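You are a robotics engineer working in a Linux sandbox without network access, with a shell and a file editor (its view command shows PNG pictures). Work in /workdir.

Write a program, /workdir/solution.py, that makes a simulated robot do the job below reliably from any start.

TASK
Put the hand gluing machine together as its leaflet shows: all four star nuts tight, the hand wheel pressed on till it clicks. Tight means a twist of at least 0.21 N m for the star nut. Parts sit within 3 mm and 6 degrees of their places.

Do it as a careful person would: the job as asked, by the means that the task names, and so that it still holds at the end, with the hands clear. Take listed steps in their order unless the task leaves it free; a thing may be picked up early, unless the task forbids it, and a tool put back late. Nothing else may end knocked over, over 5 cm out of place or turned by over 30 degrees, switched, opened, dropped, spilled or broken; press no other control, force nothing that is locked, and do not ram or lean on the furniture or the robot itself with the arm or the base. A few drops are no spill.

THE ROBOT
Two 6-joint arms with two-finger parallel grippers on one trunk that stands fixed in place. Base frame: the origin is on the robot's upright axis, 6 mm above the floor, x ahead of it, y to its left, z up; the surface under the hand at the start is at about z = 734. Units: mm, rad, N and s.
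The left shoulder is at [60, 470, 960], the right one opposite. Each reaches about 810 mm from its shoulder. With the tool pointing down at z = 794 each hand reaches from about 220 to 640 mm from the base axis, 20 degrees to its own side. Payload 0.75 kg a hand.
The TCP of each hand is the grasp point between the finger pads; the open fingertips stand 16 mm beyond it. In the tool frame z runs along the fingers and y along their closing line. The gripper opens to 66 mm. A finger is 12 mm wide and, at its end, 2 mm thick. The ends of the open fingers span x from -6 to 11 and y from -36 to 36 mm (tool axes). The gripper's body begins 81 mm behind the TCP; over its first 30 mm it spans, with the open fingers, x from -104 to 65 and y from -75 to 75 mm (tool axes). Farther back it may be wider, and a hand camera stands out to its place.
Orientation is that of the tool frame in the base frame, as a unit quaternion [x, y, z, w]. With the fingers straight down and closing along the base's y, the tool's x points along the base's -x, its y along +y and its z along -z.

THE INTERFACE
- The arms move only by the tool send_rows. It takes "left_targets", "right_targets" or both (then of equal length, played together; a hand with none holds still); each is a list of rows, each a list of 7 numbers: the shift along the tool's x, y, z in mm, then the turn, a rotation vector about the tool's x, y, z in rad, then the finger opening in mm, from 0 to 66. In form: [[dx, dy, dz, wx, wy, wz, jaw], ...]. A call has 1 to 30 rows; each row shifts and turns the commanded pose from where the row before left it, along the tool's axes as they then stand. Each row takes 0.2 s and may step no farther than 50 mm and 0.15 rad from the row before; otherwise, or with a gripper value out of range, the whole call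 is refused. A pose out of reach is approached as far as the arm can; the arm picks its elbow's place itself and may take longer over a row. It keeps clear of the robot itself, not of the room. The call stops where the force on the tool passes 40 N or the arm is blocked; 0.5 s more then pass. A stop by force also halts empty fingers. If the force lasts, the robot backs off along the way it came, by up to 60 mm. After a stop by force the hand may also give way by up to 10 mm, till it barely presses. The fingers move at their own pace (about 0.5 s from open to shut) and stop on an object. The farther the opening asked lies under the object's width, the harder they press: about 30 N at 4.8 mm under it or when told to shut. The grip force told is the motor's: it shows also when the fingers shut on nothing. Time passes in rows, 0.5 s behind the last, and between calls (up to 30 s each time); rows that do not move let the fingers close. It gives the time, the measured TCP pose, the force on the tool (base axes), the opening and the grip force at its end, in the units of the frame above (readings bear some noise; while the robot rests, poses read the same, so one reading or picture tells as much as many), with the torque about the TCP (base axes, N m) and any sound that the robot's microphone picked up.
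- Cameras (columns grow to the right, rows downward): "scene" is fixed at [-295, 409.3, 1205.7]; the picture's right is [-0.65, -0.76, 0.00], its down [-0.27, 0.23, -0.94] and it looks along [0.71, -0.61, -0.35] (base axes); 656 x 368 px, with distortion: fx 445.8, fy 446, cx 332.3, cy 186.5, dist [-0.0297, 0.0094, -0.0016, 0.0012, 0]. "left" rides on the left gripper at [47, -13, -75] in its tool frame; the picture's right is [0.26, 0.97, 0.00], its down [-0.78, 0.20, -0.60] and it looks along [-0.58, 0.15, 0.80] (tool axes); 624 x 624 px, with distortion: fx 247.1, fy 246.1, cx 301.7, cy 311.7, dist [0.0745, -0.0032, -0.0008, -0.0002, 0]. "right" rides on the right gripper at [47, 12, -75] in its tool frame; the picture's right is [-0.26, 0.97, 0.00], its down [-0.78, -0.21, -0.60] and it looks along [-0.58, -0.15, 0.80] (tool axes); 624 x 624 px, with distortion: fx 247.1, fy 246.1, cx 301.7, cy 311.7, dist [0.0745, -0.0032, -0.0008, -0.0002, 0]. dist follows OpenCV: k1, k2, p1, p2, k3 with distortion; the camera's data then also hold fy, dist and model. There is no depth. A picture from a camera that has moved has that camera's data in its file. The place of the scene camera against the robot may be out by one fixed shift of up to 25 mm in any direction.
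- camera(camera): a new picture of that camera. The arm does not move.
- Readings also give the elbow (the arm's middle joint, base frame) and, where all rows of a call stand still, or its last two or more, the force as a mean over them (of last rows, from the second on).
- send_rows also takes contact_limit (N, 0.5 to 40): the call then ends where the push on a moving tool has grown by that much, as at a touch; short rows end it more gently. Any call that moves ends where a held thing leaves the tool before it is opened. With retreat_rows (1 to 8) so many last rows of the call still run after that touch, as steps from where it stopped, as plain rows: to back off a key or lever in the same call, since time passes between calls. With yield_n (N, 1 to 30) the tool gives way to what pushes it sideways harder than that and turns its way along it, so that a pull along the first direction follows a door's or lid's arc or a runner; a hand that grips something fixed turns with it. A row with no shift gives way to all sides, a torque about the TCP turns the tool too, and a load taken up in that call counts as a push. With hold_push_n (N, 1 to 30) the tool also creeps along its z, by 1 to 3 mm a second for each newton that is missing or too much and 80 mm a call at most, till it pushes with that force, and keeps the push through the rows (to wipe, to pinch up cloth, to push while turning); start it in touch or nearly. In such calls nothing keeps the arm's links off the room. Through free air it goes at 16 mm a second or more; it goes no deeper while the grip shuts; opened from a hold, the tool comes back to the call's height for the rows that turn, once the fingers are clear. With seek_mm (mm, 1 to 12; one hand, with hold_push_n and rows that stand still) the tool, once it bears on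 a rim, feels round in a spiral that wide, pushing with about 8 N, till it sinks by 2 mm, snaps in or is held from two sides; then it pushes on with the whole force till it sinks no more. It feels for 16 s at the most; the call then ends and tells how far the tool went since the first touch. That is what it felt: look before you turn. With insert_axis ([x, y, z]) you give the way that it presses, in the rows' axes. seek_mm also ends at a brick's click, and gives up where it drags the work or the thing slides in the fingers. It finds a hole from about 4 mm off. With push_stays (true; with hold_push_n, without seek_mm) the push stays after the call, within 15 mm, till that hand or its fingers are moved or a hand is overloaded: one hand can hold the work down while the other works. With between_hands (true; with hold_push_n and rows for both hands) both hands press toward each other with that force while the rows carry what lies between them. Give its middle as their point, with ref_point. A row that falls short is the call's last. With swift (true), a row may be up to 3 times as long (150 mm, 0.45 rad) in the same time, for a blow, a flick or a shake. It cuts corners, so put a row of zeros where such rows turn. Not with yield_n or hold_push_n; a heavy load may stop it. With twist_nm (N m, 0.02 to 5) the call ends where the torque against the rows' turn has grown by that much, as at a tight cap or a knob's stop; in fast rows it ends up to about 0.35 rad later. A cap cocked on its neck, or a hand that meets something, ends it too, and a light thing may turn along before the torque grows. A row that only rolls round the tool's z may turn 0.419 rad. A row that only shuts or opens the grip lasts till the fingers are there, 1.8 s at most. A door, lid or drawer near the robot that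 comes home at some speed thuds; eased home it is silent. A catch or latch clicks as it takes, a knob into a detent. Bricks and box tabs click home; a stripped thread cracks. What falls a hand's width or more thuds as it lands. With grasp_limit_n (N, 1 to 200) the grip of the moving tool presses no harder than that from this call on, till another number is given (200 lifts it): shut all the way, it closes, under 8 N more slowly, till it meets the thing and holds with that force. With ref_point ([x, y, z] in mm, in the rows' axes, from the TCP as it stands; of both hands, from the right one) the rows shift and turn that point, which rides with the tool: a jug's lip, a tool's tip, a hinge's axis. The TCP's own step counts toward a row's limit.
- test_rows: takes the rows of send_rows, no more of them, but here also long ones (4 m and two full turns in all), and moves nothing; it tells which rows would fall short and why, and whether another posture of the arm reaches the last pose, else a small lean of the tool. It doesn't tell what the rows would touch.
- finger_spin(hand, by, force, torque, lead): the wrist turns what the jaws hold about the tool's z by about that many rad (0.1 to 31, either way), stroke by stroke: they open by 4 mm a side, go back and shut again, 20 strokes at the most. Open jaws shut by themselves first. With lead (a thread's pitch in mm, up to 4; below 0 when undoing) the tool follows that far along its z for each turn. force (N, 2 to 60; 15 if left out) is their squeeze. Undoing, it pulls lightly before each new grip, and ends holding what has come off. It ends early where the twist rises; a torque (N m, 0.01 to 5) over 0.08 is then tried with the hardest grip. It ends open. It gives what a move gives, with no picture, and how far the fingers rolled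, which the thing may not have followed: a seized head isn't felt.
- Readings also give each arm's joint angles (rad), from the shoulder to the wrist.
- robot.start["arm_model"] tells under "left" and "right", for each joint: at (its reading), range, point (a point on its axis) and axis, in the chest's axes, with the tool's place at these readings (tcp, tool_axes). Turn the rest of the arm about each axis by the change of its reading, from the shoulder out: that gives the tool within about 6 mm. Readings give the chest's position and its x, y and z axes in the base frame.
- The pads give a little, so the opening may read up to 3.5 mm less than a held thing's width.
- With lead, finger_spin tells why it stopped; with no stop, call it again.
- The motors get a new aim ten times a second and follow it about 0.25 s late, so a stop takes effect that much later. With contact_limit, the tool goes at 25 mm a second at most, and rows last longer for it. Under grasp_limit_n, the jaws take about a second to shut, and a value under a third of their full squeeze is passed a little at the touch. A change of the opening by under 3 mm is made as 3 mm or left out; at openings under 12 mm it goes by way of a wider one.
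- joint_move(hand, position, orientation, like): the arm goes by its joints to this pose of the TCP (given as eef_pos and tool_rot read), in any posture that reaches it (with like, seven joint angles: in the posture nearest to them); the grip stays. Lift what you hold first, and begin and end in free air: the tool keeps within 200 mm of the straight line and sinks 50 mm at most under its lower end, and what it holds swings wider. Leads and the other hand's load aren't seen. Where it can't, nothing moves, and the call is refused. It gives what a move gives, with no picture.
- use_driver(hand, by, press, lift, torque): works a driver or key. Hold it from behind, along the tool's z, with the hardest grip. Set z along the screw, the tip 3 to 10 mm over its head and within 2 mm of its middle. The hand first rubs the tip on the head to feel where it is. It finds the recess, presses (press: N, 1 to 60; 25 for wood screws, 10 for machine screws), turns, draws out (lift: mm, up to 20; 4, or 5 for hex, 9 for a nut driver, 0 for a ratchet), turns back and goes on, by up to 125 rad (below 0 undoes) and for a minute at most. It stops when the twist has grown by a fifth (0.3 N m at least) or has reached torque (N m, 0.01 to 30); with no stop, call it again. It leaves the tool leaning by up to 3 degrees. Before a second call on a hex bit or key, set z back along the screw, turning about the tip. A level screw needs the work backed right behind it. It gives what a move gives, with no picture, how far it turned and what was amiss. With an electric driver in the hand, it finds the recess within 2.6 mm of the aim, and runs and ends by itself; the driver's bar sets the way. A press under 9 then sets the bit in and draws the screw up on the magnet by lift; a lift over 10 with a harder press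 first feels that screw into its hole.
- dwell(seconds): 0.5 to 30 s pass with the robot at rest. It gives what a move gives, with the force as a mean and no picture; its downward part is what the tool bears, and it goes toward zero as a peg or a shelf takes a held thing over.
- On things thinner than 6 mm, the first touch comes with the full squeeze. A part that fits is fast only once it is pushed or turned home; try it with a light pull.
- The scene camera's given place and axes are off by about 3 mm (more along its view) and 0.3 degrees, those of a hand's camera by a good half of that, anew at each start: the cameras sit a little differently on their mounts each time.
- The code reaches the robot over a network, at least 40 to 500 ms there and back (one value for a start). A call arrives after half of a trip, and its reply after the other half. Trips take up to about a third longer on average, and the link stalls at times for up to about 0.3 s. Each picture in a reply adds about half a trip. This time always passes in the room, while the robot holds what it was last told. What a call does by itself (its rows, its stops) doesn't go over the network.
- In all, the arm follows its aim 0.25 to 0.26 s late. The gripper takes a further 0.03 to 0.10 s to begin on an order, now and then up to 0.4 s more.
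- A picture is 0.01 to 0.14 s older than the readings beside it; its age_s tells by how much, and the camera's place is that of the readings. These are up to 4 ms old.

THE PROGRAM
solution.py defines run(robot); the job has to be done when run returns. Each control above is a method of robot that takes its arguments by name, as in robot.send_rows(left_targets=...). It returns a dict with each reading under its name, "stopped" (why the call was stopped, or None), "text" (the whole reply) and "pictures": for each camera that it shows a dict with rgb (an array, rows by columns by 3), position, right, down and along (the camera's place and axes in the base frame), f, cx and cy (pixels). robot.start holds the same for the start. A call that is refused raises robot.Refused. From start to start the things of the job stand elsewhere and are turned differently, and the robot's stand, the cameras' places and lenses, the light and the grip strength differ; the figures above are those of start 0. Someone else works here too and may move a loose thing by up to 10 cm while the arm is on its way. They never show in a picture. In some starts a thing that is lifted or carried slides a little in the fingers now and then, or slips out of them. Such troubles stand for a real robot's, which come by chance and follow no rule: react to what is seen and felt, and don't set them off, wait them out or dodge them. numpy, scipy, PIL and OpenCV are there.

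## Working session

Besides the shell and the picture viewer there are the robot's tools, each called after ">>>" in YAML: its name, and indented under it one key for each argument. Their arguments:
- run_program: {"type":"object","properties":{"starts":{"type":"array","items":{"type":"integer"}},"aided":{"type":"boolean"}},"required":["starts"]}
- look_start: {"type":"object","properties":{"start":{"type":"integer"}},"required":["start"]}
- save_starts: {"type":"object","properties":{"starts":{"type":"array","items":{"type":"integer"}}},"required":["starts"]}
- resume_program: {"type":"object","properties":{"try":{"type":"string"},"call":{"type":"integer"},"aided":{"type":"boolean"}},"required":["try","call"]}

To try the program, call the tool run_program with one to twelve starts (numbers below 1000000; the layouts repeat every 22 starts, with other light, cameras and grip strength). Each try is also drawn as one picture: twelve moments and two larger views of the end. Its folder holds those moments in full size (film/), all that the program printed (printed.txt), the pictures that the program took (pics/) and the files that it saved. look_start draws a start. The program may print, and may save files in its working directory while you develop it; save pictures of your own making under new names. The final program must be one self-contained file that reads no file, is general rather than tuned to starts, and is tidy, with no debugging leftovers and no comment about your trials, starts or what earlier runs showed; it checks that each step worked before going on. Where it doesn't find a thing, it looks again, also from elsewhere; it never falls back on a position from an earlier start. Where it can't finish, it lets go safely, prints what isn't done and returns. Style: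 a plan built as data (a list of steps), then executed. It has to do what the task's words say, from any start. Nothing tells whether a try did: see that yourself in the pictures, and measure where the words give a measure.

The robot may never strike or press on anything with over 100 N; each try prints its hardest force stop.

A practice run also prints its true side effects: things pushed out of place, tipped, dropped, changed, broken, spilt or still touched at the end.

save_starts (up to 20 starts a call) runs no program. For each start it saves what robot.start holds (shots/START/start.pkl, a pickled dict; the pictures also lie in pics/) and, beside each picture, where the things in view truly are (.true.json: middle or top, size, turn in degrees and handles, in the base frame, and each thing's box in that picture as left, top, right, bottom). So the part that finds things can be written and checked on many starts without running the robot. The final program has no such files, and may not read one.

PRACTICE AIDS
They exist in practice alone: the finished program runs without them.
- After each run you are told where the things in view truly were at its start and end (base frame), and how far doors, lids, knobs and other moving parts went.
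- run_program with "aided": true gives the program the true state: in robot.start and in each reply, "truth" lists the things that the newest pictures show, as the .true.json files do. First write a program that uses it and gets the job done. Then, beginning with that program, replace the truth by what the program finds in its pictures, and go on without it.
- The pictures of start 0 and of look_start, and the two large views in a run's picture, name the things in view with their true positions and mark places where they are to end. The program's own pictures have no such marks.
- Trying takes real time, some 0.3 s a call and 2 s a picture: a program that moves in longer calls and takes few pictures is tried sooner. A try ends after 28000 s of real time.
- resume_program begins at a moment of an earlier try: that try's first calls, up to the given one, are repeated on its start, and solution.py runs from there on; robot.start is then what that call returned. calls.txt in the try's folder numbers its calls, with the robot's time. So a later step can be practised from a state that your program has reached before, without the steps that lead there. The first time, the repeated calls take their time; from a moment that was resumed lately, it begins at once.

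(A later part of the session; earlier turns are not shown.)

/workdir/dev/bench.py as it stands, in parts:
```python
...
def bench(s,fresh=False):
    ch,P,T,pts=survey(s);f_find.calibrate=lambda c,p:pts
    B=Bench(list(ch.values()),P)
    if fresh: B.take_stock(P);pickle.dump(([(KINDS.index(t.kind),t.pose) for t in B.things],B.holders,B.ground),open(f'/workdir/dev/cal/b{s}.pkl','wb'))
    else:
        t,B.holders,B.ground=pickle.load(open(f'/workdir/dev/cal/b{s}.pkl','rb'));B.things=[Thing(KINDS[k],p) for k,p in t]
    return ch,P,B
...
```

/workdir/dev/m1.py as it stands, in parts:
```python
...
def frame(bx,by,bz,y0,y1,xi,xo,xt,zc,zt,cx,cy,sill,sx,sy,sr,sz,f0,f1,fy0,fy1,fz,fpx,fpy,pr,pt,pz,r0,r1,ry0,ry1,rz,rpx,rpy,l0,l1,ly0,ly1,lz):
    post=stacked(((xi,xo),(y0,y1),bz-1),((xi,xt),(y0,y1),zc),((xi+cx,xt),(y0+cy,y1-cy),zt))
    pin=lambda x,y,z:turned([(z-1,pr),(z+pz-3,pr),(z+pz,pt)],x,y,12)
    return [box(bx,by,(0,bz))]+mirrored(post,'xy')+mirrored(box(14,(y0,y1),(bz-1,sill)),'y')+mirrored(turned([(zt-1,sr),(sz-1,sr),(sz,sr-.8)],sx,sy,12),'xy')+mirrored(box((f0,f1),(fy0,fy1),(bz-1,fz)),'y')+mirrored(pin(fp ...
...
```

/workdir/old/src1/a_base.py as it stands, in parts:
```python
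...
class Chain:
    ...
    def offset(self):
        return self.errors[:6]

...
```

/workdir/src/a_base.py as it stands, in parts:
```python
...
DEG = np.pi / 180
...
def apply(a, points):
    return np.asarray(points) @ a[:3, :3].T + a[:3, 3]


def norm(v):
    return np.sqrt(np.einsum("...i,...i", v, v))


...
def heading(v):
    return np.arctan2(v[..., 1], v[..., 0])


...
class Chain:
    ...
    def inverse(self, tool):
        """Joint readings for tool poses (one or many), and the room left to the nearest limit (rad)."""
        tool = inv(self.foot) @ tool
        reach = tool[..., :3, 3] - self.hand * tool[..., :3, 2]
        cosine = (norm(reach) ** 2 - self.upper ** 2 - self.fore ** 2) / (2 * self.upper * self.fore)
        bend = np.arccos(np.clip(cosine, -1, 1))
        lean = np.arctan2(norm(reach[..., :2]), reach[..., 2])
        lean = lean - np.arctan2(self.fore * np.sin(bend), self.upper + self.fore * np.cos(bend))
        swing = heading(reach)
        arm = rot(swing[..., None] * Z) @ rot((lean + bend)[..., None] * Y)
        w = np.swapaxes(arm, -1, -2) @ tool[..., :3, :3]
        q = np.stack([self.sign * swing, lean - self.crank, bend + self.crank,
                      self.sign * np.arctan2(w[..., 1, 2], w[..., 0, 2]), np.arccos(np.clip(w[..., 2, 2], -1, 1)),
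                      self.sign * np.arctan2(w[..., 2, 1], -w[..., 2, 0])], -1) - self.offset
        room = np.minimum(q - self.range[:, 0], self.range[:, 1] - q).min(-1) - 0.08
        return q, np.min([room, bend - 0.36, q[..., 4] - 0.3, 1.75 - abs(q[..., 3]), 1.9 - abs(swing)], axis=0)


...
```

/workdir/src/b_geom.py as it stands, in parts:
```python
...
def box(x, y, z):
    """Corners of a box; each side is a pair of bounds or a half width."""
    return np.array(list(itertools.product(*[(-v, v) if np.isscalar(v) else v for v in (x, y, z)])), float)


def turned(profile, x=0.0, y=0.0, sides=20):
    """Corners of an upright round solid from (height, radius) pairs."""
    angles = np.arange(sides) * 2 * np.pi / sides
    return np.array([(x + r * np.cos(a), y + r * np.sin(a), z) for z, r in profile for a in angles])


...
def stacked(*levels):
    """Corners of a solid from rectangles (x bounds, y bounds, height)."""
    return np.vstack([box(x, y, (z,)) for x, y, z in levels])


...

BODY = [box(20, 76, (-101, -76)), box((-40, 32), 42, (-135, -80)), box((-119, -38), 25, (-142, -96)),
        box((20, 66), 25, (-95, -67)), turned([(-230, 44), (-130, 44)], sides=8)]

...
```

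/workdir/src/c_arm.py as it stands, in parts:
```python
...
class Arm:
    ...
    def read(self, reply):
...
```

```bash
cd /workdir && cat src/f_find.py src/g_plan.py; cat solution.py; cat dev/rec.py dev/surv.py dev/bench.py
```

```text
from e_models import *
# ---------------------------------------------------------------- finding things

CELL = 2.5
AREA = (80, -830), (780, 480)
ROUGH_TABLE = 738
SCORE = operator.itemgetter(1)


def tints(rgb):
    """How much redder and how much bluer than green each pixel is."""
    tones = np.log(rgb.astype(np.float32) + 8)
    return tones[..., ::2] - tones[..., 1:2]


def grid(low, high, cell, z):
    x, y = np.meshgrid(np.arange(low[0], high[0], cell), np.arange(low[1], high[1], cell), indexing="ij")
    return np.dstack([x, y, np.full_like(x, z)])


def fill(image, cells, value):
    """Fills the convex hull of the cells (row, column)."""
    cv2.fillConvexPoly(image, cv2.convexHull((16 * cells[:, ::-1]).astype(np.int32)), value, shift=4)


def wood_tint(pictures, table):
    """The tint of the bench as one camera sees it."""
    seen = []
    for picture in pictures:
        pixels = picture.project(grid((260, -450), (580, 300), 8.0, table))
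        seen.append(tints(sample(picture.rgb, pixels)[sample(free_view(picture, 6), pixels) > 0]))
    seen = np.concatenate(seen)
    return np.median(seen[seen @ [1, -1] > 0.15], axis=0)


def colours(picture, wood):
    """Masks of the green, yellow, red and grey pixels."""
    rgb = cv2.GaussianBlur(picture.rgb, (0, 0), 0.7)
    u, v = np.moveaxis(tints(rgb) - wood, -1, 0)
    green = (u < -0.32) & (v > u)
    yellow = ~green & (v < -0.2) & (u < -0.6 * v)
    red = ~yellow & (u > 0.14)
    grey = ~(green | yellow | red) & ((v - u > 0.5 * (wood[0] - wood[1])) | (rgb[..., 0] < 65))
    return np.dstack([green, yellow, red, grey]).astype(np.uint8)


class PlanView:
    """Level slices through a part of the bench, telling for each cell what colour the pictures see there."""

    LEVELS = np.array([0, 8, 15, 25, 35, 46])

    def __init__(self, pictures, woods, low, high, table):
        self.cells = grid(low, high, CELL, table)
        votes = np.zeros((len(self.LEVELS), *self.cells.shape[:2], 4), np.float32)
        seen = np.zeros((*votes.shape[:3], 1), np.float32)
        for picture in pictures:
            masks, free = colours(picture, woods[picture.chain]), free_view(picture, 5)
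            for k, level in enumerate(self.LEVELS):
                pixels = picture.project(self.cells + level * Z)
                sight = picture.eye - self.cells - level * Z
                weight = (sample(free, pixels) * 1e5 * sight[..., 2] / np.maximum(norm(sight), 200) ** 3)[..., None]
                votes[k] += sample(masks, pixels) * weight
                seen[k] += weight
        bare = seen - votes.sum(-1, keepdims=True)
        self.bare = (bare / (seen + 0.3))[0, ..., 0] > 0.6
        self.shares = votes / (0.7 * (votes + bare) + 0.3 * seen + 0.05)
        wood = cv2.morphologyEx(self.bare.astype(np.uint8), cv2.MORPH_OPEN, np.ones((5, 5)))
        self.bench = cv2.morphologyEx(wood, cv2.MORPH_CLOSE, np.ones((90, 90)))

    def strike_out(self, corners):
        """Forgets the colours where a known thing stands."""
        mask = np.zeros(self.bare.shape, np.uint8)
        fill(mask, (corners - self.cells[0, 0])[:, :2] / CELL, 1)
        self.shares[:, mask > 0] = 0

    def match(self, solids, colour, rest):
        """For each cell, how well the solids' footprint there is filled with the colour, and nothing around it."""
        solids = [apply(rest, solid) for solid in solids]
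        corners = np.vstack(solids)
        half = int(abs(corners[:, :2]).max() / CELL) + 5
        inside = np.zeros((2 * half + 1, 2 * half + 1), np.float32)
        for solid in solids:
            fill(inside, solid[:, :2] / CELL + half, 1)
        around = cv2.dilate(inside, np.ones((7, 7))) - cv2.dilate(inside, np.ones((3, 3)))
        level = abs(self.LEVELS - 0.8 * solids[0][:, 2].max() - 0.2 * solids[0][:, 2].min()).argmin()
        share = np.minimum(self.shares[level][..., colour].sum(-1), 1) ** 2
        return cv2.filter2D(share, -1, inside / inside.sum() - 1.6 * around / around.sum())

    def guesses(self, solids, colour, rests, apart):
        """Yields the likely places of a thing, best first, each as the poses `rests` there, best first."""
        matches = np.array([self.match(solids, colour, rest) for rest in rests], np.float16)
        best = matches.max(0) * (0.5 + 0.5 * self.bench)
        while best.max() > 0.1:
            i, j = np.unravel_index(best.argmax(), best.shape)
            self.last = best[i, j]  #DEV
            yield [shifted(rests[k], self.cells[i, j]) for k in np.argsort(-matches[:, i, j])]
            cv2.circle(best, (int(j), int(i)), int(apart / CELL), 0, -1)


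def best_views(pictures, point, screens, count=6):
    """The nearest pictures that show the point."""
    pictures = sorted(pictures, key=lambda picture: norm(picture.eye - point))
    return list(itertools.islice((p for p in pictures if in_sight(p, point[None], screens)[0]), count))


def leaflet_solid(points, frame):
    """The tent that the leaflet forms, from the spots on its sloping face behind the machine."""
    local = apply(inv(frame), points)
    local = local[(local[:, 0] > 80) & (norm(local[:, :2]) < 620) & (abs(local[:, 2] - 160) < 140)]
    face = local[:0]
    for a, b, c in np.random.default_rng(0).choice(local, (300, 3)):
        normal = unit(np.cross(b - a, c - a))
        near = abs((local - a) @ normal) < 2
        if 0.3 < abs(normal[2]) < 0.7 and near.sum() > len(face):
            face = local[near]
    normal = np.linalg.svd(face - face.mean(0), full_matrices=False)[2][2]
    axes = pose(face.mean(0) * [1, 1, 0], heading(-normal * normal[2]) * Z)
    face, slope = apply(inv(axes), face), abs(normal[2]) / norm(normal[:2])
    sides = np.sort(face[:, 1])
    first = (np.searchsorted(sides, sides + LEAFLET_WIDTH) - np.arange(len(sides))).argmax()
    last = sides[sides < sides[first] + LEAFLET_WIDTH][-1]
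    span, foot, depth = (last - LEAFLET_WIDTH - 8, sides[first] + LEAFLET_WIDTH + 8), -slope * face[:, 2].mean(), slope * LEAFLET_HEIGHT
    return apply(frame @ axes, stacked(((foot, foot + 2 * depth), span, 0), ((foot + depth,), span, LEAFLET_HEIGHT)))


@dataclass(eq=False)
class Thing:
    kind: Kind
    pose: np.ndarray
    fitted: bool = False

    @property
    def middle(self):
        return apply(self.pose, self.kind.shape.middle)


class Bench:
    """What is known of the workplace: the machine's frame, the parts, and what else stands in the way."""

    def __init__(self, chains, pictures):
        points = calibrate(chains, pictures)
        self.woods = {chain: wood_tint([p for p in pictures if p.chain is chain], ROUGH_TABLE) for chain in chains}
        frame = self.find_frame(pictures)
        self.frame = pose(frame[:3, 3], heading(frame[:3, 0]) * Z)
        self.table = self.frame[2, 3]
        level = self.frame @ inv(frame)
        for chain in chains:
            chain.foot = level @ chain.foot
        for picture in pictures:
            picture.place()
        self.walls = [(Shape([solid], step=50), np.eye(4))
                      for solid in (leaflet_solid(apply(level, points), self.frame), PLATFORM)]
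        self.things, self.holders, self.ground = [], [], []

    def find_frame(self, pictures):
        view = PlanView(pictures, self.woods, (150, -650), (700, 350), ROUGH_TABLE)
        slack = np.array([10, 10, 10, 0.01, 0.01, 0.1])
        rests = [pose(turn=a * DEG * Z) for a in range(0, 180, 4)]
        for guess, *_ in itertools.islice(view.guesses(FRAME.solids[:1], GREEN, rests, 30), 4):
            views = best_views(pictures, guess[:3, 3] + 50 * Z, [], 10)
            place, _ = max((fit(FRAME, guess @ pose(turn=a * Z), views[:5], slack, reach=12) for a in (0, np.pi)), key=SCORE)
            place, score = fit(FRAME, place, views, slack)
            if score > 0.5:
                return place
        raise Trouble("the machine's frame was not found")

    def screens(self, but=None):
        """Everything that can hide something, as shapes with their poses."""
        return [(FRAME, self.frame), *self.walls, *((t.kind.shape, t.pose) for t in self.things if t is not but)]

    def missing(self, kind):
        return kind.count - sum(thing.kind is kind for thing in self.things)

    def find(self, kind, view, pictures, rest):
        """Looks for the missing parts of a kind, lying as in the pose `rest`; returns the ones found."""
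        shape, found = kind.shape, []
        rest = shifted(rest, -apply(rest, shape.middle) * [1, 1, 0])
        rests = [pose(turn=a * DEG * Z) @ rest for a in range(0, 180, 10 if shape.radius > 40 else 20)]
        slack = np.array([10, 10, 1.5, 0.003, 0.003, 0.3])
        for shown, place in self.screens():
            view.strike_out(apply(place, shown.corners))
        places = view.guesses(shape.solids, kind.colour, rests, min(shape.radius, 35))
        beside = [[t.pose @ pose(x * X)] for t in self.things for x in (72, -72) if kind.holder is t.kind.holder is CRADLE]
        for guesses in itertools.islice(itertools.chain(beside, places), 14):
            if not self.missing(kind):
                break
            middle, screens = apply(guesses[0], shape.middle), self.screens()
            views = best_views(pictures, middle, screens)
            guesses = guesses[:1 if shape.radius > 40 else 3]
            if kind.folds == 1 or rest[2, 2] < 0.9:
                body = apply(guesses[0], shape.solids[0].mean(0)) if kind is STEEL else middle
                guesses += [pose(body, np.pi * Z) @ shifted(guess, -body) for guess in guesses]
            place, _ = max((fit(shape, guess, views, slack, screens=screens, reach=7) for guess in guesses), key=SCORE)
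            place, score = fit(shape, place, views, slack, screens=screens)
            thing = Thing(kind, place)
            log("guess", kind.name, thing.middle, "%.2f" % score)  #DEV
            if score > kind.proof and all(norm(thing.middle - other.middle) > 15 for other in self.things):
                found.append(thing)
                self.things.append(thing)
        return found

    def take_stock(self, pictures):
        """Finds the parts as they are supplied, and notes their holders and the ground that they stand on."""
        view = PlanView(pictures, self.woods, *AREA, self.table)
        for kind in filter(self.missing, KINDS):
            for thing in self.find(kind, view, pictures, pose(kind.raised * Z)):
                self.ground.append(thing.middle[:2])
                if kind.holder:
                    self.holders.append((Shape(kind.holder, step=50), thing.pose))
from f_find import *
# ---------------------------------------------------------------- room for the hand

def surface(solids, step):
    """Points along the edges and over the faces of solids."""
    shape = Shape(solids, step=step / 2)
    shares = np.array([(i, j, 24 - i - j) for i in range(25) for j in range(25 - i)]) / 24
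    faces = np.vstack([shares @ solid[corners] for solid in solids for corners in ConvexHull(solid).simplices])
    points = np.vstack([shape.corners, shape.edges[:, 0], thinned(faces, step)])
    return points[shape.distance(points) > -1]


FINGER_POINTS = surface(finger_solids(0)[:1], 10)
BODY_POINTS = surface(BODY, 14)


def hand_points(opening):
    return np.vstack([*mirrored(FINGER_POINTS + opening / 2 * Y, "y"), BODY_POINTS])


class Terrain:
    """The heights of all that stands on the bench, swollen by each of several margins."""

    MARGINS = (1, 2, 3, 5, 8, 13, 20)
    CORNER, SIZE, UNIT = np.array([0, -900]), np.array([1000, 1700]), 1.25

    def __init__(self, bench, but=None):
        self.table = bench.table
        heights = np.zeros(self.SIZE, np.uint8)
        for shape, place in bench.screens(but) + bench.holders:
            planes = shape.faces @ inv(place)
            for solid, faces in zip(shape.solids, np.split(planes, shape.first[1:])):
                self.draw(heights, apply(place, solid), faces)
        self.maps = []
        for growth in np.diff((0, *self.MARGINS)):
            disc = norm(grid((-growth, -growth), (growth + 1, growth + 1), 1, 0)) < growth + 0.3
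            heights = cv2.dilate(heights, disc.astype(np.uint8))
            heights = cv2.add(heights, (heights > 0) * np.uint8(round(growth / self.UNIT)))
            self.maps.append(heights)

    def draw(self, heights, corners, faces):
        low, high = (np.clip(edge[:2] - self.CORNER, 0, self.SIZE).astype(int) for edge in (corners.min(0), corners.max(0) + 1))
        under = faces[:, 2] < -0.01
        cells = grid(low + self.CORNER, high + self.CORNER, 1.0, self.table)
        tops = -(cells @ faces[:, :3].T + faces[:, 3]) / np.where(under, faces[:, 2], np.maximum(faces[:, 2], 1e-3))
        top = tops[..., ~under].min(-1)
        top = np.clip(top / self.UNIT + 0.5, 0, 255) * (top >= tops[..., under].max(-1))
        patch = heights[low[0]:high[0], low[1]:high[1]]
        np.maximum(patch, top.astype(np.uint8), out=patch)

    def clearance(self, poses, points):
        """For each pose of a body of points, the widest margin that it keeps; 0 where it keeps none."""
        result = np.zeros(len(poses))
        points = np.vstack([points.T, np.ones(len(points))]).astype(np.float32)
        poses = shifted(poses, -np.r_[self.CORNER - 0.5, self.table])[:, :3].astype(np.float32)
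        for first in range(0, len(poses), 100):
            x, y, z = (poses[first:first + 100] @ points).transpose(1, 0, 2)
            cell = np.clip(x, 0, self.SIZE[0] - 1).astype(np.int32) * int(self.SIZE[1]) + np.clip(y, 0, self.SIZE[1] - 1).astype(np.int32)
            which = np.broadcast_to(np.arange(len(z))[:, None], z.shape)
            kept, z = result[first:first + 100], np.maximum(z / self.UNIT, 0)
            kept[:] = self.MARGINS[-1]
            for heights, narrower in zip(self.maps[::-1], (0, *self.MARGINS)[-2::-1]):
                hit = z < heights.take(cell)
                z, cell, which = z[hit], cell[hit], which[hit]
                kept[which] = narrower
        return result

    def arm_clearance(self, chain, q, points):
        """The same for postures of an arm, with its forearm and the points that ride on its tool."""
        elbow, wrist, tools = chain.links(q)
        forearms = np.tile(np.eye(4), (len(q), 1, 1))
        forearms[:, :3, 0], forearms[:, :3, 1], forearms[:, :3, 3] = elbow - wrist, unit(np.cross(Z, elbow - wrist)), wrist
        underside = grid((0, -36), (1, 37), 0.05, -45)[:, ::240].reshape(-1, 3)
        return self.clearance(tools, points) * (self.clearance(forearms, underside) >= 8)


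# ---------------------------------------------------------------- choosing grasps

@dataclass
class Grasps:
    tools: np.ndarray   # the tool's poses in the part's axes
    widths: np.ndarray
    handicaps: np.ndarray


@functools.cache
def grasps_of(kind):
    """All the ways of pinching a part in which the hand touches it nowhere else."""
    found = []
    for (point, line, width, handicap), side in itertools.product(kind.pinches, (1, -1)):
        hand = hand_shape(width + 2)
        for angle, depth in itertools.product(range(0, 360, 10), (8.5, 11, 13)):
            ahead = rot(angle * DEG * line) @ -Z
            tool = pose(point, np.column_stack([np.cross(side * line, ahead), side * line, ahead]))
            tool = tool @ pose((0 if kind is NUT else -3.5, 0, -depth))
            if hand.distance(apply(inv(tool), kind.shape.cloud)).min() > 0 and kind.shape.distance(apply(tool, hand.corners)).min() > 0.5:
                found.append((tool, width, handicap + 0.12 * (depth - 8.5)))
    return Grasps(*map(np.array, zip(*found)))


def ease(chain, tools, table):
    """Postures for tool poses, and a cost for how awkward each is; infinite where it is out of reach."""
    q, room = chain.inverse(tools)
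    elbow, wrist, _ = chain.links(q)
    corners = hand_shape(40).corners
    corners = corners[corners[:, 2] > -150]
    world = corners @ tools[:, :3, :3].transpose(0, 2, 1) + tools[:, None, :3, 3]
    grounded = (world[..., 2] - table < np.clip(-0.4 * corners[:, 2], 1.4, 32)).any(1)
    forearm, spokes = unit(elbow - wrist)[:, None], world - wrist[:, None]
    folded = (norm(spokes - np.maximum((spokes * forearm).sum(-1), 0)[..., None] * forearm) < 48).any(1)
    cost = 3 * (1 + tools[:, 2, 2]) + 4 * np.maximum(0.25 - room, 0)
    return q, np.where((room < 0) | grounded | folded, np.inf, cost)


def holds(chain, terrain, kind, places, ways, spare, among=None):
    """For each of the part's places and each grasp: the least cost of holding it so, and the turn that gives it.

    The hand must also reach the place shifted by each of `ways`, with its fingers `spare` wider than the part.
    With `spare` of None, only the reach is judged.
    """
    grasps = grasps_of(kind)
    among = np.arange(len(grasps.widths)) if among is None else among
    turned_places = np.asarray(places)[:, None] @ kind.turns
    costs = np.full((len(places), len(kind.turns), len(among)), np.inf)
    p, t, g = np.nonzero(turned_places[..., 2, :3] @ grasps.tools[among, :3, 2].T < -0.3)
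    if len(p):
        tools, widths = turned_places[p, t] @ grasps.tools[among[g]], grasps.widths[among[g]]
        _, first, same = np.unique((tools[:, :3].reshape(-1, 12) @ np.sqrt(np.arange(101, 113)) + widths).round(4), True, True)
        tools, widths = tools[first], widths[first]
        q, cost = ease(chain, tools, terrain.table)
        for way in ways:
            cost += np.where(chain.inverse(shifted(tools, way))[1] < 0, np.inf, 0)
        for width in np.unique(widths) if spare else ():
            chosen = np.isfinite(cost) & (widths == width)
            if chosen.any():
                room = terrain.arm_clearance(chain, q[chosen], hand_points(min(width + spare, OPEN)))
                cost[chosen] += np.where(room > 0, 12 / (room + 1e-9) ** 1.5, np.inf)
        costs[p, t, g] = cost[same]
    return costs.min(1), costs.argmin(1)
import sys; sys.path[:0]=['/workdir/dev','/workdir/src']
from c_arm import *
from rec import *
np.set_printoptions(suppress=True,precision=1,linewidth=200)
def run(robot):
    robot=Rec(robot);LOG[0]=True
    L,R=A=[Arm(robot,h) for h in('left','right')]
    for a,e in zip(A,pickle.load(open('/workdir/dev/cal/2.pkl','rb'))[0]):a.chain.correct(e);a.read(robot.start)
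    def go(a,G,rest=1):
        q=a.chain.inverse(G)[0] if G.ndim>1 else G;a.follow(a.paced(np.linspace(a.angles,q,20),38),rest=rest);print('go',(a.angles-q)*1e3,a.bias*1e3)
    go(L,pose([380,200,1040],pointing_down(-90*DEG,45*DEG)))
    for yaw,pitch in((0,0),(45,0),(90,0),(90,40),(135,0),(180,0),(-45,0),(-90,0)):
        G=pose([380,-20,1000],pointing_down(yaw*DEG,pitch*DEG))@pose(0*Z);go(R,G);R.settle(G,np.zeros(3),(.6,.6,1.2));L.picture()
        if yaw==45:R.grip(20)
    go(R,pose([420,-500,950],pointing_down(0)))
    for q1 in(1.0,1.1,1.15,1.17,1.19,1.2,1.21):
        q=np.array([-.25,q1,.75,0,.5,0]);go(R,q);print(R.tool[:3,3],R.reply['text'][:200] if not R.reply['text'].startswith('t:') else '')
    for q4,q3 in((.3,0),(.2,.3),(.12,.6),(.12,-.3),(.06,0),(.3,0)):
        q=np.array([-.25,1.17,.75,q3,q4,0]);go(R,q)
    for q2 in(.55,.45,.4,.35,.3):
        q=np.array([-.25,1.05,q2,0,1.3,0]);go(R,q)
import pickle,time,cv2,numpy as np
class Rec:
    "robot proxy that logs every call"
    def __init__(s,robot):
        s._r=robot;s.start=robot.start;s.Refused=robot.Refused;s.f=open('rec.pkl','wb');s.n=0;s.real=0;s._put(('start',{},robot.start,0))
    def _put(s,x): pickle.dump(x,s.f);s.f.flush()
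    def __getattr__(s,name):
        if name.startswith('__'): raise AttributeError(name)
        def call(**kw):
            t=time.time();r=getattr(s._r,name)(**kw);t=time.time()-t;s.n+=1;s.real+=t;s._put((name,kw,r,t));return r
        return call
def records(run,start='*'):
    import glob
    f=open(glob.glob(f'/workdir/runs/{int(run):03d}_start{start}')[0]+'/rec.pkl','rb');out=[]
    while True:
        try: out.append(pickle.load(f))
        except Exception: return out
import sys,glob,time;sys.path[:0]=['/workdir/src']
from d_calib import *
from rec import *
from mont import mont
np.set_printoptions(suppress=True,precision=1,linewidth=220)
def raw(s):
    R=records(11 if s in(2,18) else 12 if s<11 else 13,s);st=R[0][2]
    ch={h:Chain(st,h) for h in('left','right')};P=[];T={}
    for n,k,r,t in R:
        if n=='camera':
            h=k['camera'];c=ch[h];d=r['pictures'][h];P.append(Picture(d,c,c.inverse(read_camera(d)@inv(c.mount))[0],66));P[-1].id=len(P)-1;P[-1].read=last
            for x in r['truth']:T[tuple(x['centre'])]=x
        else:last=r
    return ch,P,list(T.values())
def survey(s):
    ch,P,T=raw(s);e,pts=pickle.load(open(f'/workdir/dev/cal/{s}.pkl','rb'))
    for c,x in zip(ch.values(),e):c.correct(x)
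    for p in P:p.place()
    return ch,P,T,pts
if __name__=='__main__':
    m=np.r_[[1e3]*6,1,1,1,[1e3]*3,1,1,1,[1e3]*3]
    for s in eval(sys.argv[1]):
        ch,P,T=raw(s);t=time.time();pts=calibrate(list(ch.values()),P)
        pickle.dump(([c.errors for c in ch.values()],pts),open(f'/workdir/dev/cal/{s}.pkl','wb'))
        n,med,cnt=calibrate.info
        print(s,'%.0fs'%(time.time()-t),n,'%.2f'%med,np.sort(cnt)[:4],' '.join('%.1f'%v for v in ch['left'].errors*m),'|',' '.join('%.1f'%v for v in ch['right'].errors*m))
from surv import *
from view import *
import f_find,pickle
from f_find import *
cv2.setNumThreads(1)
def bench(s,fresh=False):
    ch,P,T,pts=survey(s);f_find.calibrate=lambda c,p:pts
    B=Bench(list(ch.values()),P)
    if fresh: B.take_stock(P);pickle.dump(([(KINDS.index(t.kind),t.pose) for t in B.things],B.holders,B.ground),open(f'/workdir/dev/cal/b{s}.pkl','wb'))
    else:
        t,B.holders,B.ground=pickle.load(open(f'/workdir/dev/cal/b{s}.pkl','rb'));B.things=[Thing(KINDS[k],p) for k,p in t]
    return ch,P,B
if __name__=='__main__':
    for s in eval(sys.argv[1]):
        L=[];f_find.log=lambda *a:L.append(a);t=time.time();ch,P,B=bench(s,True)
        print(s,'%.0fs'%(time.time()-t),[k.name for k in KINDS if B.missing(k)],' '.join(k.name.split()[-1][:3]+':'+','.join(l[3][2:] for l in L if l[1]==k.name) for k in KINDS),'steel yaw %d'%next((heading(t.pose[:3,0])/DEG for t in B.things if t.kind is STEEL),999))
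```

```bash
cd /workdir && cat dev/view.py dev/t12.py dev/t13.py dev/t14.py dev/gt.py; ls old old/*
```

```text
import sys;sys.path[:0]=['/workdir/src','/workdir/dev']
from e_models import *
from mont import mont
np.set_printoptions(suppress=True,precision=1,linewidth=220)
def plane(p,F,o,a,b,ra,rb,s,grid=10,gamma=1):
    A,B=np.meshgrid(np.arange(ra[0],ra[1],s),np.arange(rb[1],rb[0],-s));W=apply(F,np.array(o)+A[...,None]*np.array(a)+B[...,None]*np.array(b))
    im=cv2.remap(p.rgb[...,::-1],p.project(W).astype('f4'),None,cv2.INTER_CUBIC);im=(255*(im/255)**gamma).astype('u1')
    if grid:
        ov=im.copy()
        for v in range(-1000,1000,grid):
            x=int(round((v-ra[0])/s));y=int(round((rb[1]-v)/s))
            cv2.line(ov,(x,0),(x,9999),(255,255,0));cv2.line(ov,(0,y),(9999,y),(255,255,0))
        im=cv2.addWeighted(im,.75,ov,.25,0)
        for v in range(-1000,1000,grid*(2 if grid/s<36 else 1)):
            cv2.putText(im,str(v),(int((v-ra[0])/s)-8,12),0,.4,(0,0,255));cv2.putText(im,str(v),(0,int((rb[1]-v)/s)+4),0,.4,(0,0,255))
    return im
def draw(p,things,center=None,half=None,n=600,gamma=.75,screens=(),label=None):
    C=p.eye
    if center is None: c=apply(things[0][1],things[0][0].middle)
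    else: c=np.array(center,float)
    half=half or things[0][0].radius*1.25
    d=unit(c-C);a=unit(np.cross(d,Z));b=np.cross(a,d)
    im=plane(p,np.eye(4),c,a,b,(-half,half),(-half,half),2*half/n,0,gamma)[:n,:n].copy()
    for sh,pl in things:
        pt,al,out,_=sh.outline(apply(inv(pl),C));ok=in_sight(p,apply(pl,pt+.6*out),list(things)+list(screens));W=apply(pl,pt[ok])-C
        W=W*(norm(c-C)/(W@d))[:,None]
        for x,y in zip((W@a+half)*n/2/half,(half-W@b)*n/2/half):
            if abs(x)<9999 and abs(y)<9999: cv2.circle(im,(int(x*16),int(y*16)),12,(255,0,255),-1,cv2.LINE_AA,4)
    cv2.putText(im,str(getattr(p,'id','') if label is None else label),(0,14),0,.5,(0,255,255));return im
def overlay(p,things):
    im=p.rgb[...,::-1].copy()
    for sh,pl in things:
        pt,al,out,_=sh.outline(apply(inv(pl),p.eye));ok=in_sight(p,apply(pl,pt+.6*out),[(sh,pl)])
        for x,y in p.project(apply(pl,pt[ok])): im[int(y+.5),int(x+.5)]=(255,0,255)
    cv2.putText(im,str(getattr(p,'id','')),(0,14),0,.5,(0,255,255));return im
def ortho(P,z,s=1.0,xr=(100,800),yr=(-850,450)):
    "median plan view; robot at the bottom"
    B,A=np.meshgrid(np.arange(yr[1],yr[0],-s),np.arange(xr[1],xr[0],-s));W=np.dstack([A,B,0*A+z]);ims=[];ws=[]
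    for p in P:
        px=p.project(W);m=sample(free_view(p,6),px)>0;d=p.eye-W;w=m*(d[...,2]/norm(d))**6
        ims.append(sample(p.rgb,px));ws.append(w.astype('f4'))
    ws=np.array(ws);im=sum(i*w[...,None] for i,w in zip(ims,ws))/(ws.sum(0)[...,None]+1e-9)
    return np.ascontiguousarray(im[...,::-1].astype('u1'))
from bench import *
from g_plan import *
t=time.time();print([len(grasps_of(k).widths) for k in KINDS],time.time()-t,len(FINGER_POINTS),len(BODY_POINTS))
for s in eval(sys.argv[1]):
    ch,P,B=bench(s);t0=time.time();out=[]
    for st in PLAN:
        k=st.kind;T=Terrain(B);G=grasps_of(k);seat=B.frame@pose(st.seat);way=B.frame[:3,:3]@st.way
        sc={h:np.min([holds(c,T,k,[shifted(seat,d*way)],[(st.start-d)*way],8)[0][0]+(1.5*d/st.slide if d else 0) for d in np.unique(np.linspace(0,st.slide,5 if st.slide>30 else 2))],0)+np.where(G.handicaps<ROUGH,G.handicaps,np.inf) for h,c in ch.items()}
        best=[]
        for th in B.things:
            if th.kind is k and not th.fitted:
                T=Terrain(B,th)
                for h,c in ch.items():
                    pc=holds(c,T,k,[th.pose],[50*Z],11)[0][0];best.append(((pc+sc[h]).min(),(pc+G.handicaps).min(),h,th))
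        if not best:out.append('--');continue
        d=min(best,key=lambda b:b[0]);f=min(best,key=lambda b:b[1]);m=min(v.min() for v in sc.values())
        if f[1]>12:print("   hard",s,k.name,"%.0f"%f[1],apply(inv(B.frame),f[3].middle),"yaw %d"%(heading((inv(B.frame)@f[3].pose)[:3,0])/DEG),[int(norm((f[3].middle-c.shoulder)[:2])) for c in ch.values()])
        th=d[3] if d[0]<f[1]+m+4 else f[3];th.pose=seat;th.fitted=True
        out.append('%s %.0f%s/%.0f+%.0f'%(k.name.split()[-1][:3],d[0],d[2][0],f[1],m))
    print(s,'%.0fs'%(time.time()-t0),' '.join(out).replace('inf','X'),flush=True)
from bench import *
from g_plan import *
for s in eval(sys.argv[1]):
    ch,P,B=bench(s)
    while 1:
        n=len(B.things)
        for th in list(B.things):
            T=Terrain(B,th);k=th.kind;th.c=min((holds(c,T,k,[th.pose],[50*Z],11)[0][0]+grasps_of(k).handicaps).min() for c in ch.values())
            if th.c<14:
                B.things.remove(th)
                if th.c>5:print('  rough',s,k.name,'%.0f'%th.c)
        if n==len(B.things):break
    for th in B.things:
        k=th.kind;print('hard',s,k.name,'%.0f'%th.c,apply(inv(B.frame),th.middle),"yaw %d"%(heading((inv(B.frame)@th.pose)[:3,0])/DEG),[int(norm((th.middle-c.shoulder)[:2])) for c in ch.values()])
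        T=Terrain(B,th);A=np.array(list(itertools.product(range(-180,180,10),range(-40,41,5),range(-85,86,5))))
        R=th.pose[:3,:3]@rot(A[:,:1]*DEG*Z)@rot(A[:,1:2]*DEG*X)@rot(A[:,2:]*DEG*Y)@np.diag([-1.,1,-1]);tools=np.tile(np.eye(4),(len(A),1,1));tools[:,:3,:3]=R
        z={BLOCK:28,PAD:14,BAR:9,SPRING:12,NUT:14,TROUGH:30,WHEEL:10}[k];tools[:,:3,3]=apply(th.pose,z*Z)-R@[3.5,0,12]
        for h,c in ch.items():
            q,cost=ease(c,tools,B.table);ok=np.isfinite(cost);ik=c.inverse(tools)[1]>0
            cl=T.arm_clearance(c,q[ok],hand_points(66 if k in(TROUGH,WHEEL) else 38)) if ok.any() else np.zeros(0);a=A[ok][cl>=2]
            print('    ',h,'ik',ik.sum(),'ease',ok.sum(),'clear',len(a),{int(l):sorted({int((v+90)%180-90) for v in a[abs(a[:,1])==l,0]}) for l in np.unique(abs(a[:,1]))[:4]})
from surv import *
from view import *
from c_arm import Arm
R=records(15,2)
class Rb:start=R[0][2]
L,A=arms=[Arm(Rb,h) for h in('left','right')]
for a,e in zip(arms,pickle.load(open('/workdir/dev/cal/2.pkl','rb'))[0]):a.chain.correct(e)
ims=[];PP=[]
for n,k,r,t in R:
    if n=='camera':
        d=r['pictures']['left'];p=Picture(d,L.chain,L.nominal.inverse(read_camera(d)@inv(L.chain.mount))[0],66);PP.append((p,A.tool,A.width))
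        ims.append(draw(p,[(Shape(finger_solids(A.width)+BODY),A.tool)],center=apply(A.tool,[-10,0,-60]),half=125,n=490,gamma=.5))
    else:A.read(r)
mont(ims,4,'/tmp/a.png')
# fit every truth-listed part from its true place -> reference poses and colour samples
from surv import *
from e_models import *
NM={'small glue trough':('trough',0),'steel glue roller':('steel roller',27),'rubber top roller':('rubber roller',27),'bearing block':('block',0),'pressure pad':('pad',0),'rubber spring':('spring',0),'bridge bar':('bar',0),'star nut':('nut',0),'stripper comb':('comb',12),'feed plate':('plate',12)}
if __name__=='__main__':
  for s in eval(sys.argv[1]):
    ch,P,T,pts=survey(s);zt=np.mean([t['centre'][2]-t['size'][2]/2 for t in T if NM[t['name']][1]==0]);out=[]
    off=np.zeros(3)
    for t in T:
        k,z=NM[t['name']];sh=SHAPES[k];c=np.array(t['centre']);best=(None,-1)
        Q=sorted([p for p in P if in_sight(p,c[None],[])[0]],key=lambda p:norm(p.eye-c))[:8]
        for yaw in ([0,180] if k=='steel roller' else [0] if k in('rubber roller','nut') else [90,270] if k in('comb','plate') else [90]):
            G=pose(off+[c[0],c[1],zt+z],(t['yaw']+yaw)*DEG*Z)@pose(-sh.middle*[1,1,0]);sl=np.array([10,10,5,.003,.003,.2])
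            G,sc=fit(sh,G,Q,sl,reach=7);G,sc=fit(sh,G,Q,sl,reach=2)
            if sc>best[1]:best=(G,sc,yaw)
        out.append((k,best[0],best[1],c,best[2],apply(best[0],sh.middle*[1,1,0])-[c[0],c[1],zt+z]))
        off=np.median([o[5] for o in out],0)
    pickle.dump(out,open(f'cal/gt{s}.pkl','wb'))
    g=[o for o in out if o[2]>.45];C=np.array([o[3] for o in g]);D=np.array([o[5] for o in g]);A=np.c_[np.ones(len(g)),(C[:,:2]-[450,-150])/1e3];x=np.linalg.lstsq(A,D)[0]
    print(s,'shift',x[0],'dx',x[1],'dy',x[2],'res',(D-A@x).std(0),'%.3f'%np.mean([o[2] for o in out]),[(o[0],round(float(o[2]),2)) for o in out if o[2]<.5])
old:
src1
src2

old/src1:
__pycache__
a_base.py
b_geom.py
c_arm.py
d_calib.py
e_models.py

old/src2:
__pycache__
a_base.py
b_geom.py
c_arm.py
d_calib.py
e_models.py
f_find.py
```

View /workdir/start0/pics/000_scene.png

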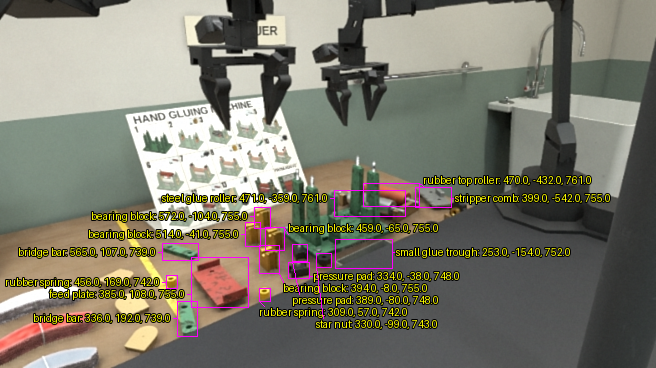

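View /workdir/dev/leaflet.png

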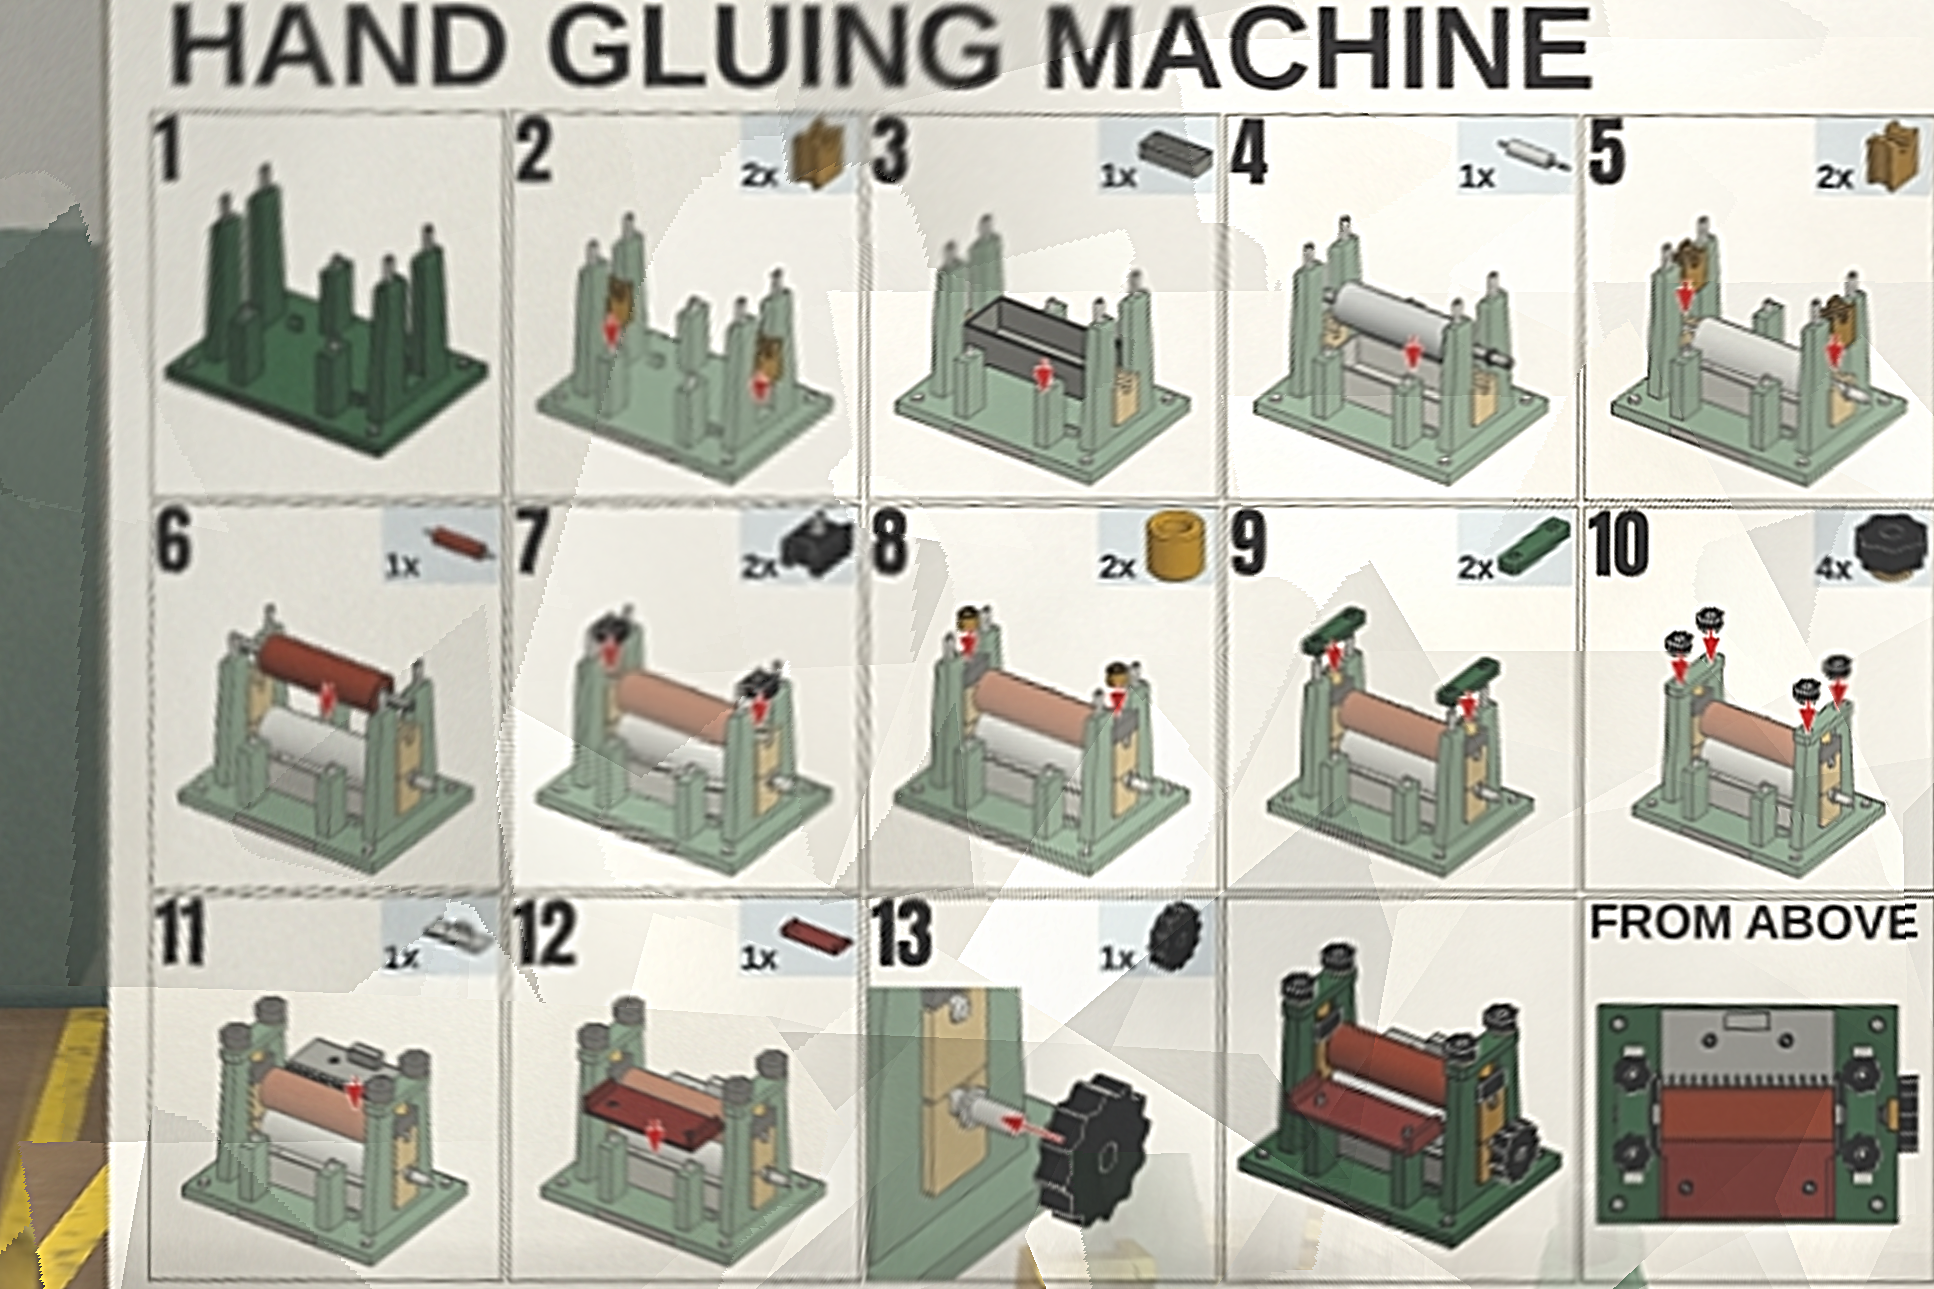

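```bash
cd /workdir && df -h . | tail -1 && du -sh runs && cp -r src old/src3 && python - <<'E'
import re
def sub(f,a,b):
    s=open(f).read();assert a in s,(f,a);open(f,'w').write(s.replace(a,b))
sub('src/a_base.py','''        room = np.minimum(q - self.range[:, 0], self.range[:, 1] - q).min(-1) - 0.08
        return q, np.min([room, bend - 0.36, q[..., 4] - 0.3, 1.75 - abs(q[..., 3]), 1.9 - abs(swing)], axis=0)''',
'''        room = (np.minimum(q - self.range[:, 0], self.range[:, 1] - q) - [0.08, 0.025, 0.08, 0.08, 0.08, 0.15]).min(-1)
        flexion = q[..., 4] + min(self.offset[4], 0)
        return q, np.min([room, bend - 0.36, flexion - 0.13, 1.75 - abs(q[..., 3]), 1.9 - abs(swing)], axis=0)''')
sub('src/b_geom.py','''box((-119, -38), 25, (-142, -96)),
        box((20, 66), 25, (-95, -67)), turned([(-230, 44), (-130, 44)], sides=8)]''','''turned([(-230, 44), (-130, 44)], sides=8),
        stacked(((-103, -38), 25, -96), ((-119, -38), 25, -128), ((-110, -38), 25, -142)),
        stacked(((20, 52), 26, -68), ((20, 66), 26, -80), ((20, 62), 26, -95))]''')
sub('src/g_plan.py','np.clip(-0.4 * corners[:, 2], 1.4, 32)','np.clip(-0.15 * corners[:, 2], 1.4, 12)')
E
cat > dev/sub.py <<'E'
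def sub(f,a,b,n=1):
    f='/workdir/src/'+f+'.py' if '/' not in f else f
    s=open(f).read();assert s.count(a)>=1,('missing',f,a);assert n==0 or s.count(a)==n,('many',s.count(a),f,a);open(f,'w').write(s.replace(a,b))
E
cat > dev/t15.py <<'E'
from bench import *
for s in range(22):
    ch,P,B=bench(s)
    print(s,B.frame[:3,3],'yaw %d'%(heading(B.frame[:3,0])/DEG),[int(min(norm(apply(B.frame,[x,y,165+8+200])-c.foot[:3,3]) for c in ch.values())) for x in(29,-29) for y in(84,-84)])
E
cd dev && export OMP_NUM_THREADS=1 && (python t15.py > /tmp/o1 & python t13.py "range(22)" > /tmp/o2; wait; cat /tmp/o1 /tmp/o2)
```

```text
/dev/vda        252G  3.0G   79G   4% /
1.5G	runs
0 [ 426.4 -211.3  735.2] yaw -4 [545, 449, 507, 402]
1 [520.2 -54.3 741.4] yaw 9 [665, 627, 632, 577]
2 [ 430.8 -251.3  738.6] yaw 0 [523, 450, 480, 398]
3 [ 444.  -153.5  745.7] yaw -10 [601, 484, 569, 444]
4 [ 468.7 -221.9  739.9] yaw -11 [577, 474, 540, 429]
5 [ 431.9 -204.3  737.7] yaw 0 [554, 467, 513, 418]
6 [ 470.1 -123.9  741.2] yaw 1 [632, 536, 592, 488]
7 [ 415.3 -149.5  735. ] yaw 6 [570, 481, 529, 432]
8 [ 455.9 -239.6  732.7] yaw -3 [550, 466, 508, 416]
9 [ 407.8 -194.   739.7] yaw -6 [547, 440, 513, 397]
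10 [ 430.2 -369.7  741.3] yaw 0 [465, 428, 417, 375]
11 [ 398.9 -250.1  745. ] yaw -2 [505, 421, 466, 372]
12 [ 454.  -103.5  738.4] yaw 11 [629, 550, 585, 499]
13 [501.3 -85.2 739.1] yaw 8 [672, 593, 632, 542]
14 [ 444.9 -304.2  747.9] yaw -10 [515, 433, 474, 384]
15 [ 483.8 -246.3  738.8] yaw 0 [565, 495, 520, 443]
16 [ 479.  -231.4  740.4] yaw 7 [564, 506, 516, 453]
17 [ 408.9 -236.8  735.9] yaw -9 [518, 416, 483, 371]
18 [ 335.3 -315.6  743. ] yaw -35 [432, 302, 414, 275]
19 [ 409.8 -175.1  745.4] yaw 0 [561, 464, 523, 417]
20 [ 437.9 -246.7  748.5] yaw 3 [532, 463, 488, 412]
21 [ 501.6 -321.9  749.6] yaw 7 [540, 511, 488, 457]
hard 1 rubber spring inf [93.3 91.   8. ] yaw -7 [680, 748]
     left ik 2062 ease 281 clear 0 {}
     right ik 0 ease 0 clear 0 {}
  rough 3 pressure pad 12
  rough 4 bearing block 7
hard 4 rubber spring inf [ 77.3 134.    8.1] yaw 49 [768, 627]
     left ik 0 ease 0 clear 0 {}
     right ik 4195 ease 1100 clear 0 {}
hard 4 bearing block inf [138.6 179.5  20.4] yaw 1 [793, 702]
     left ik 0 ease 0 clear 0 {}
     right ik 1544 ease 1296 clear 127 {0: [60, 70], 5: [60, 70, 80], 10: [50, 60, 80], 15: [-90, 50, 60, 80]}
  rough 5 bearing block 6
hard 6 pressure pad inf [109.3   8.7  13.3] yaw 160 [779, 630]
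     left ik 0 ease 0 clear 0 {}
     right ik 4121 ease 1478 clear 14 {5: [80], 10: [10, 20, 30, 80], 15: [10, 20, 30, 70], 20: [-10, 10, 20]}
  rough 8 pressure pad 6
hard 13 pressure pad inf [121.6 -16.   13.6] yaw 36 [789, 683]
     left ik 0 ease 0 clear 0 {}
     right ik 1890 ease 435 clear 0 {}
hard 13 star nut 21 [111.3  84.6   8.6] yaw 88 [705, 724]
     left ik 1129 ease 175 clear 20 {0: [20, 30], 5: [10, 20, 30], 10: [20, 30]}
     right ik 396 ease 39 clear 0 {}
hard 15 bearing block inf [164.6 221.9  20.3] yaw 9 [765, 737]
     left ik 0 ease 0 clear 0 {}
     right ik 303 ease 212 clear 0 {}
hard 15 pressure pad inf [110.5  64.9  13.7] yaw 87 [840, 607]
     left ik 0 ease 0 clear 0 {}
     right ik 4968 ease 2169 clear 78 {0: [-70, -60, -50, -40], 5: [-80, -70, -60, -50, -40, 80], 10: [-90, -80, -70, -60, -50, -30, -20, 70, 80], 15: [-90, -80, -70, -60, -50, -40, -30, -20, 60, 70, 80]}
  rough 16 bridge bar 9
hard 16 trough inf [153.9  42.7  15.6] yaw 11 [854, 641]
     left ik 0 ease 0 clear 0 {}
     right ik 4035 ease 3482 clear 780 {0: [-50, -40, -30, -20, -10, 0, 10, 20, 30, 40, 50, 60, 70], 5: [-60, -50, -40, -30, -20, -10, 0, 10, 20, 30, 40, 50, 60, 70], 10: [-90, -70, -60, -50, -40, -30, -20, -10, 0, 10, 20, 30, 40, 50, 60, 70, 80], 15: [-90, -80, -70, -60, -50, -40, -30, -20, -10, 0, 10, 20, 30, 40, 50, 60, 70, 80]}
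  rough 17 bridge bar 9
hard 18 hand wheel inf [   0.  -129.1   34.1] yaw -2 [912, 206]
     left ik 0 ease 0 clear 0 {}
     right ik 16510 ease 11502 clear 676 {0: [-90, -80, -70, -60, -50, -40, -30, 60, 70, 80], 5: [-90, -80, -70, -60, -50, -40, -30, 60, 70, 80], 10: [-90, -80, -70, -60, -50, -40, -30, -20, 60, 70, 80], 15: [-90, -80, -70, -60, -50, -40, -30, -20, 60, 70, 80]}
hard 21 bridge bar inf [192.6 176.6   5.5] yaw 84 [848, 701]
     left ik 0 ease 0 clear 0 {}
     right ik 1348 ease 47 clear 8 {0: [-90, -80, -30], 5: [-90, -70]}
```

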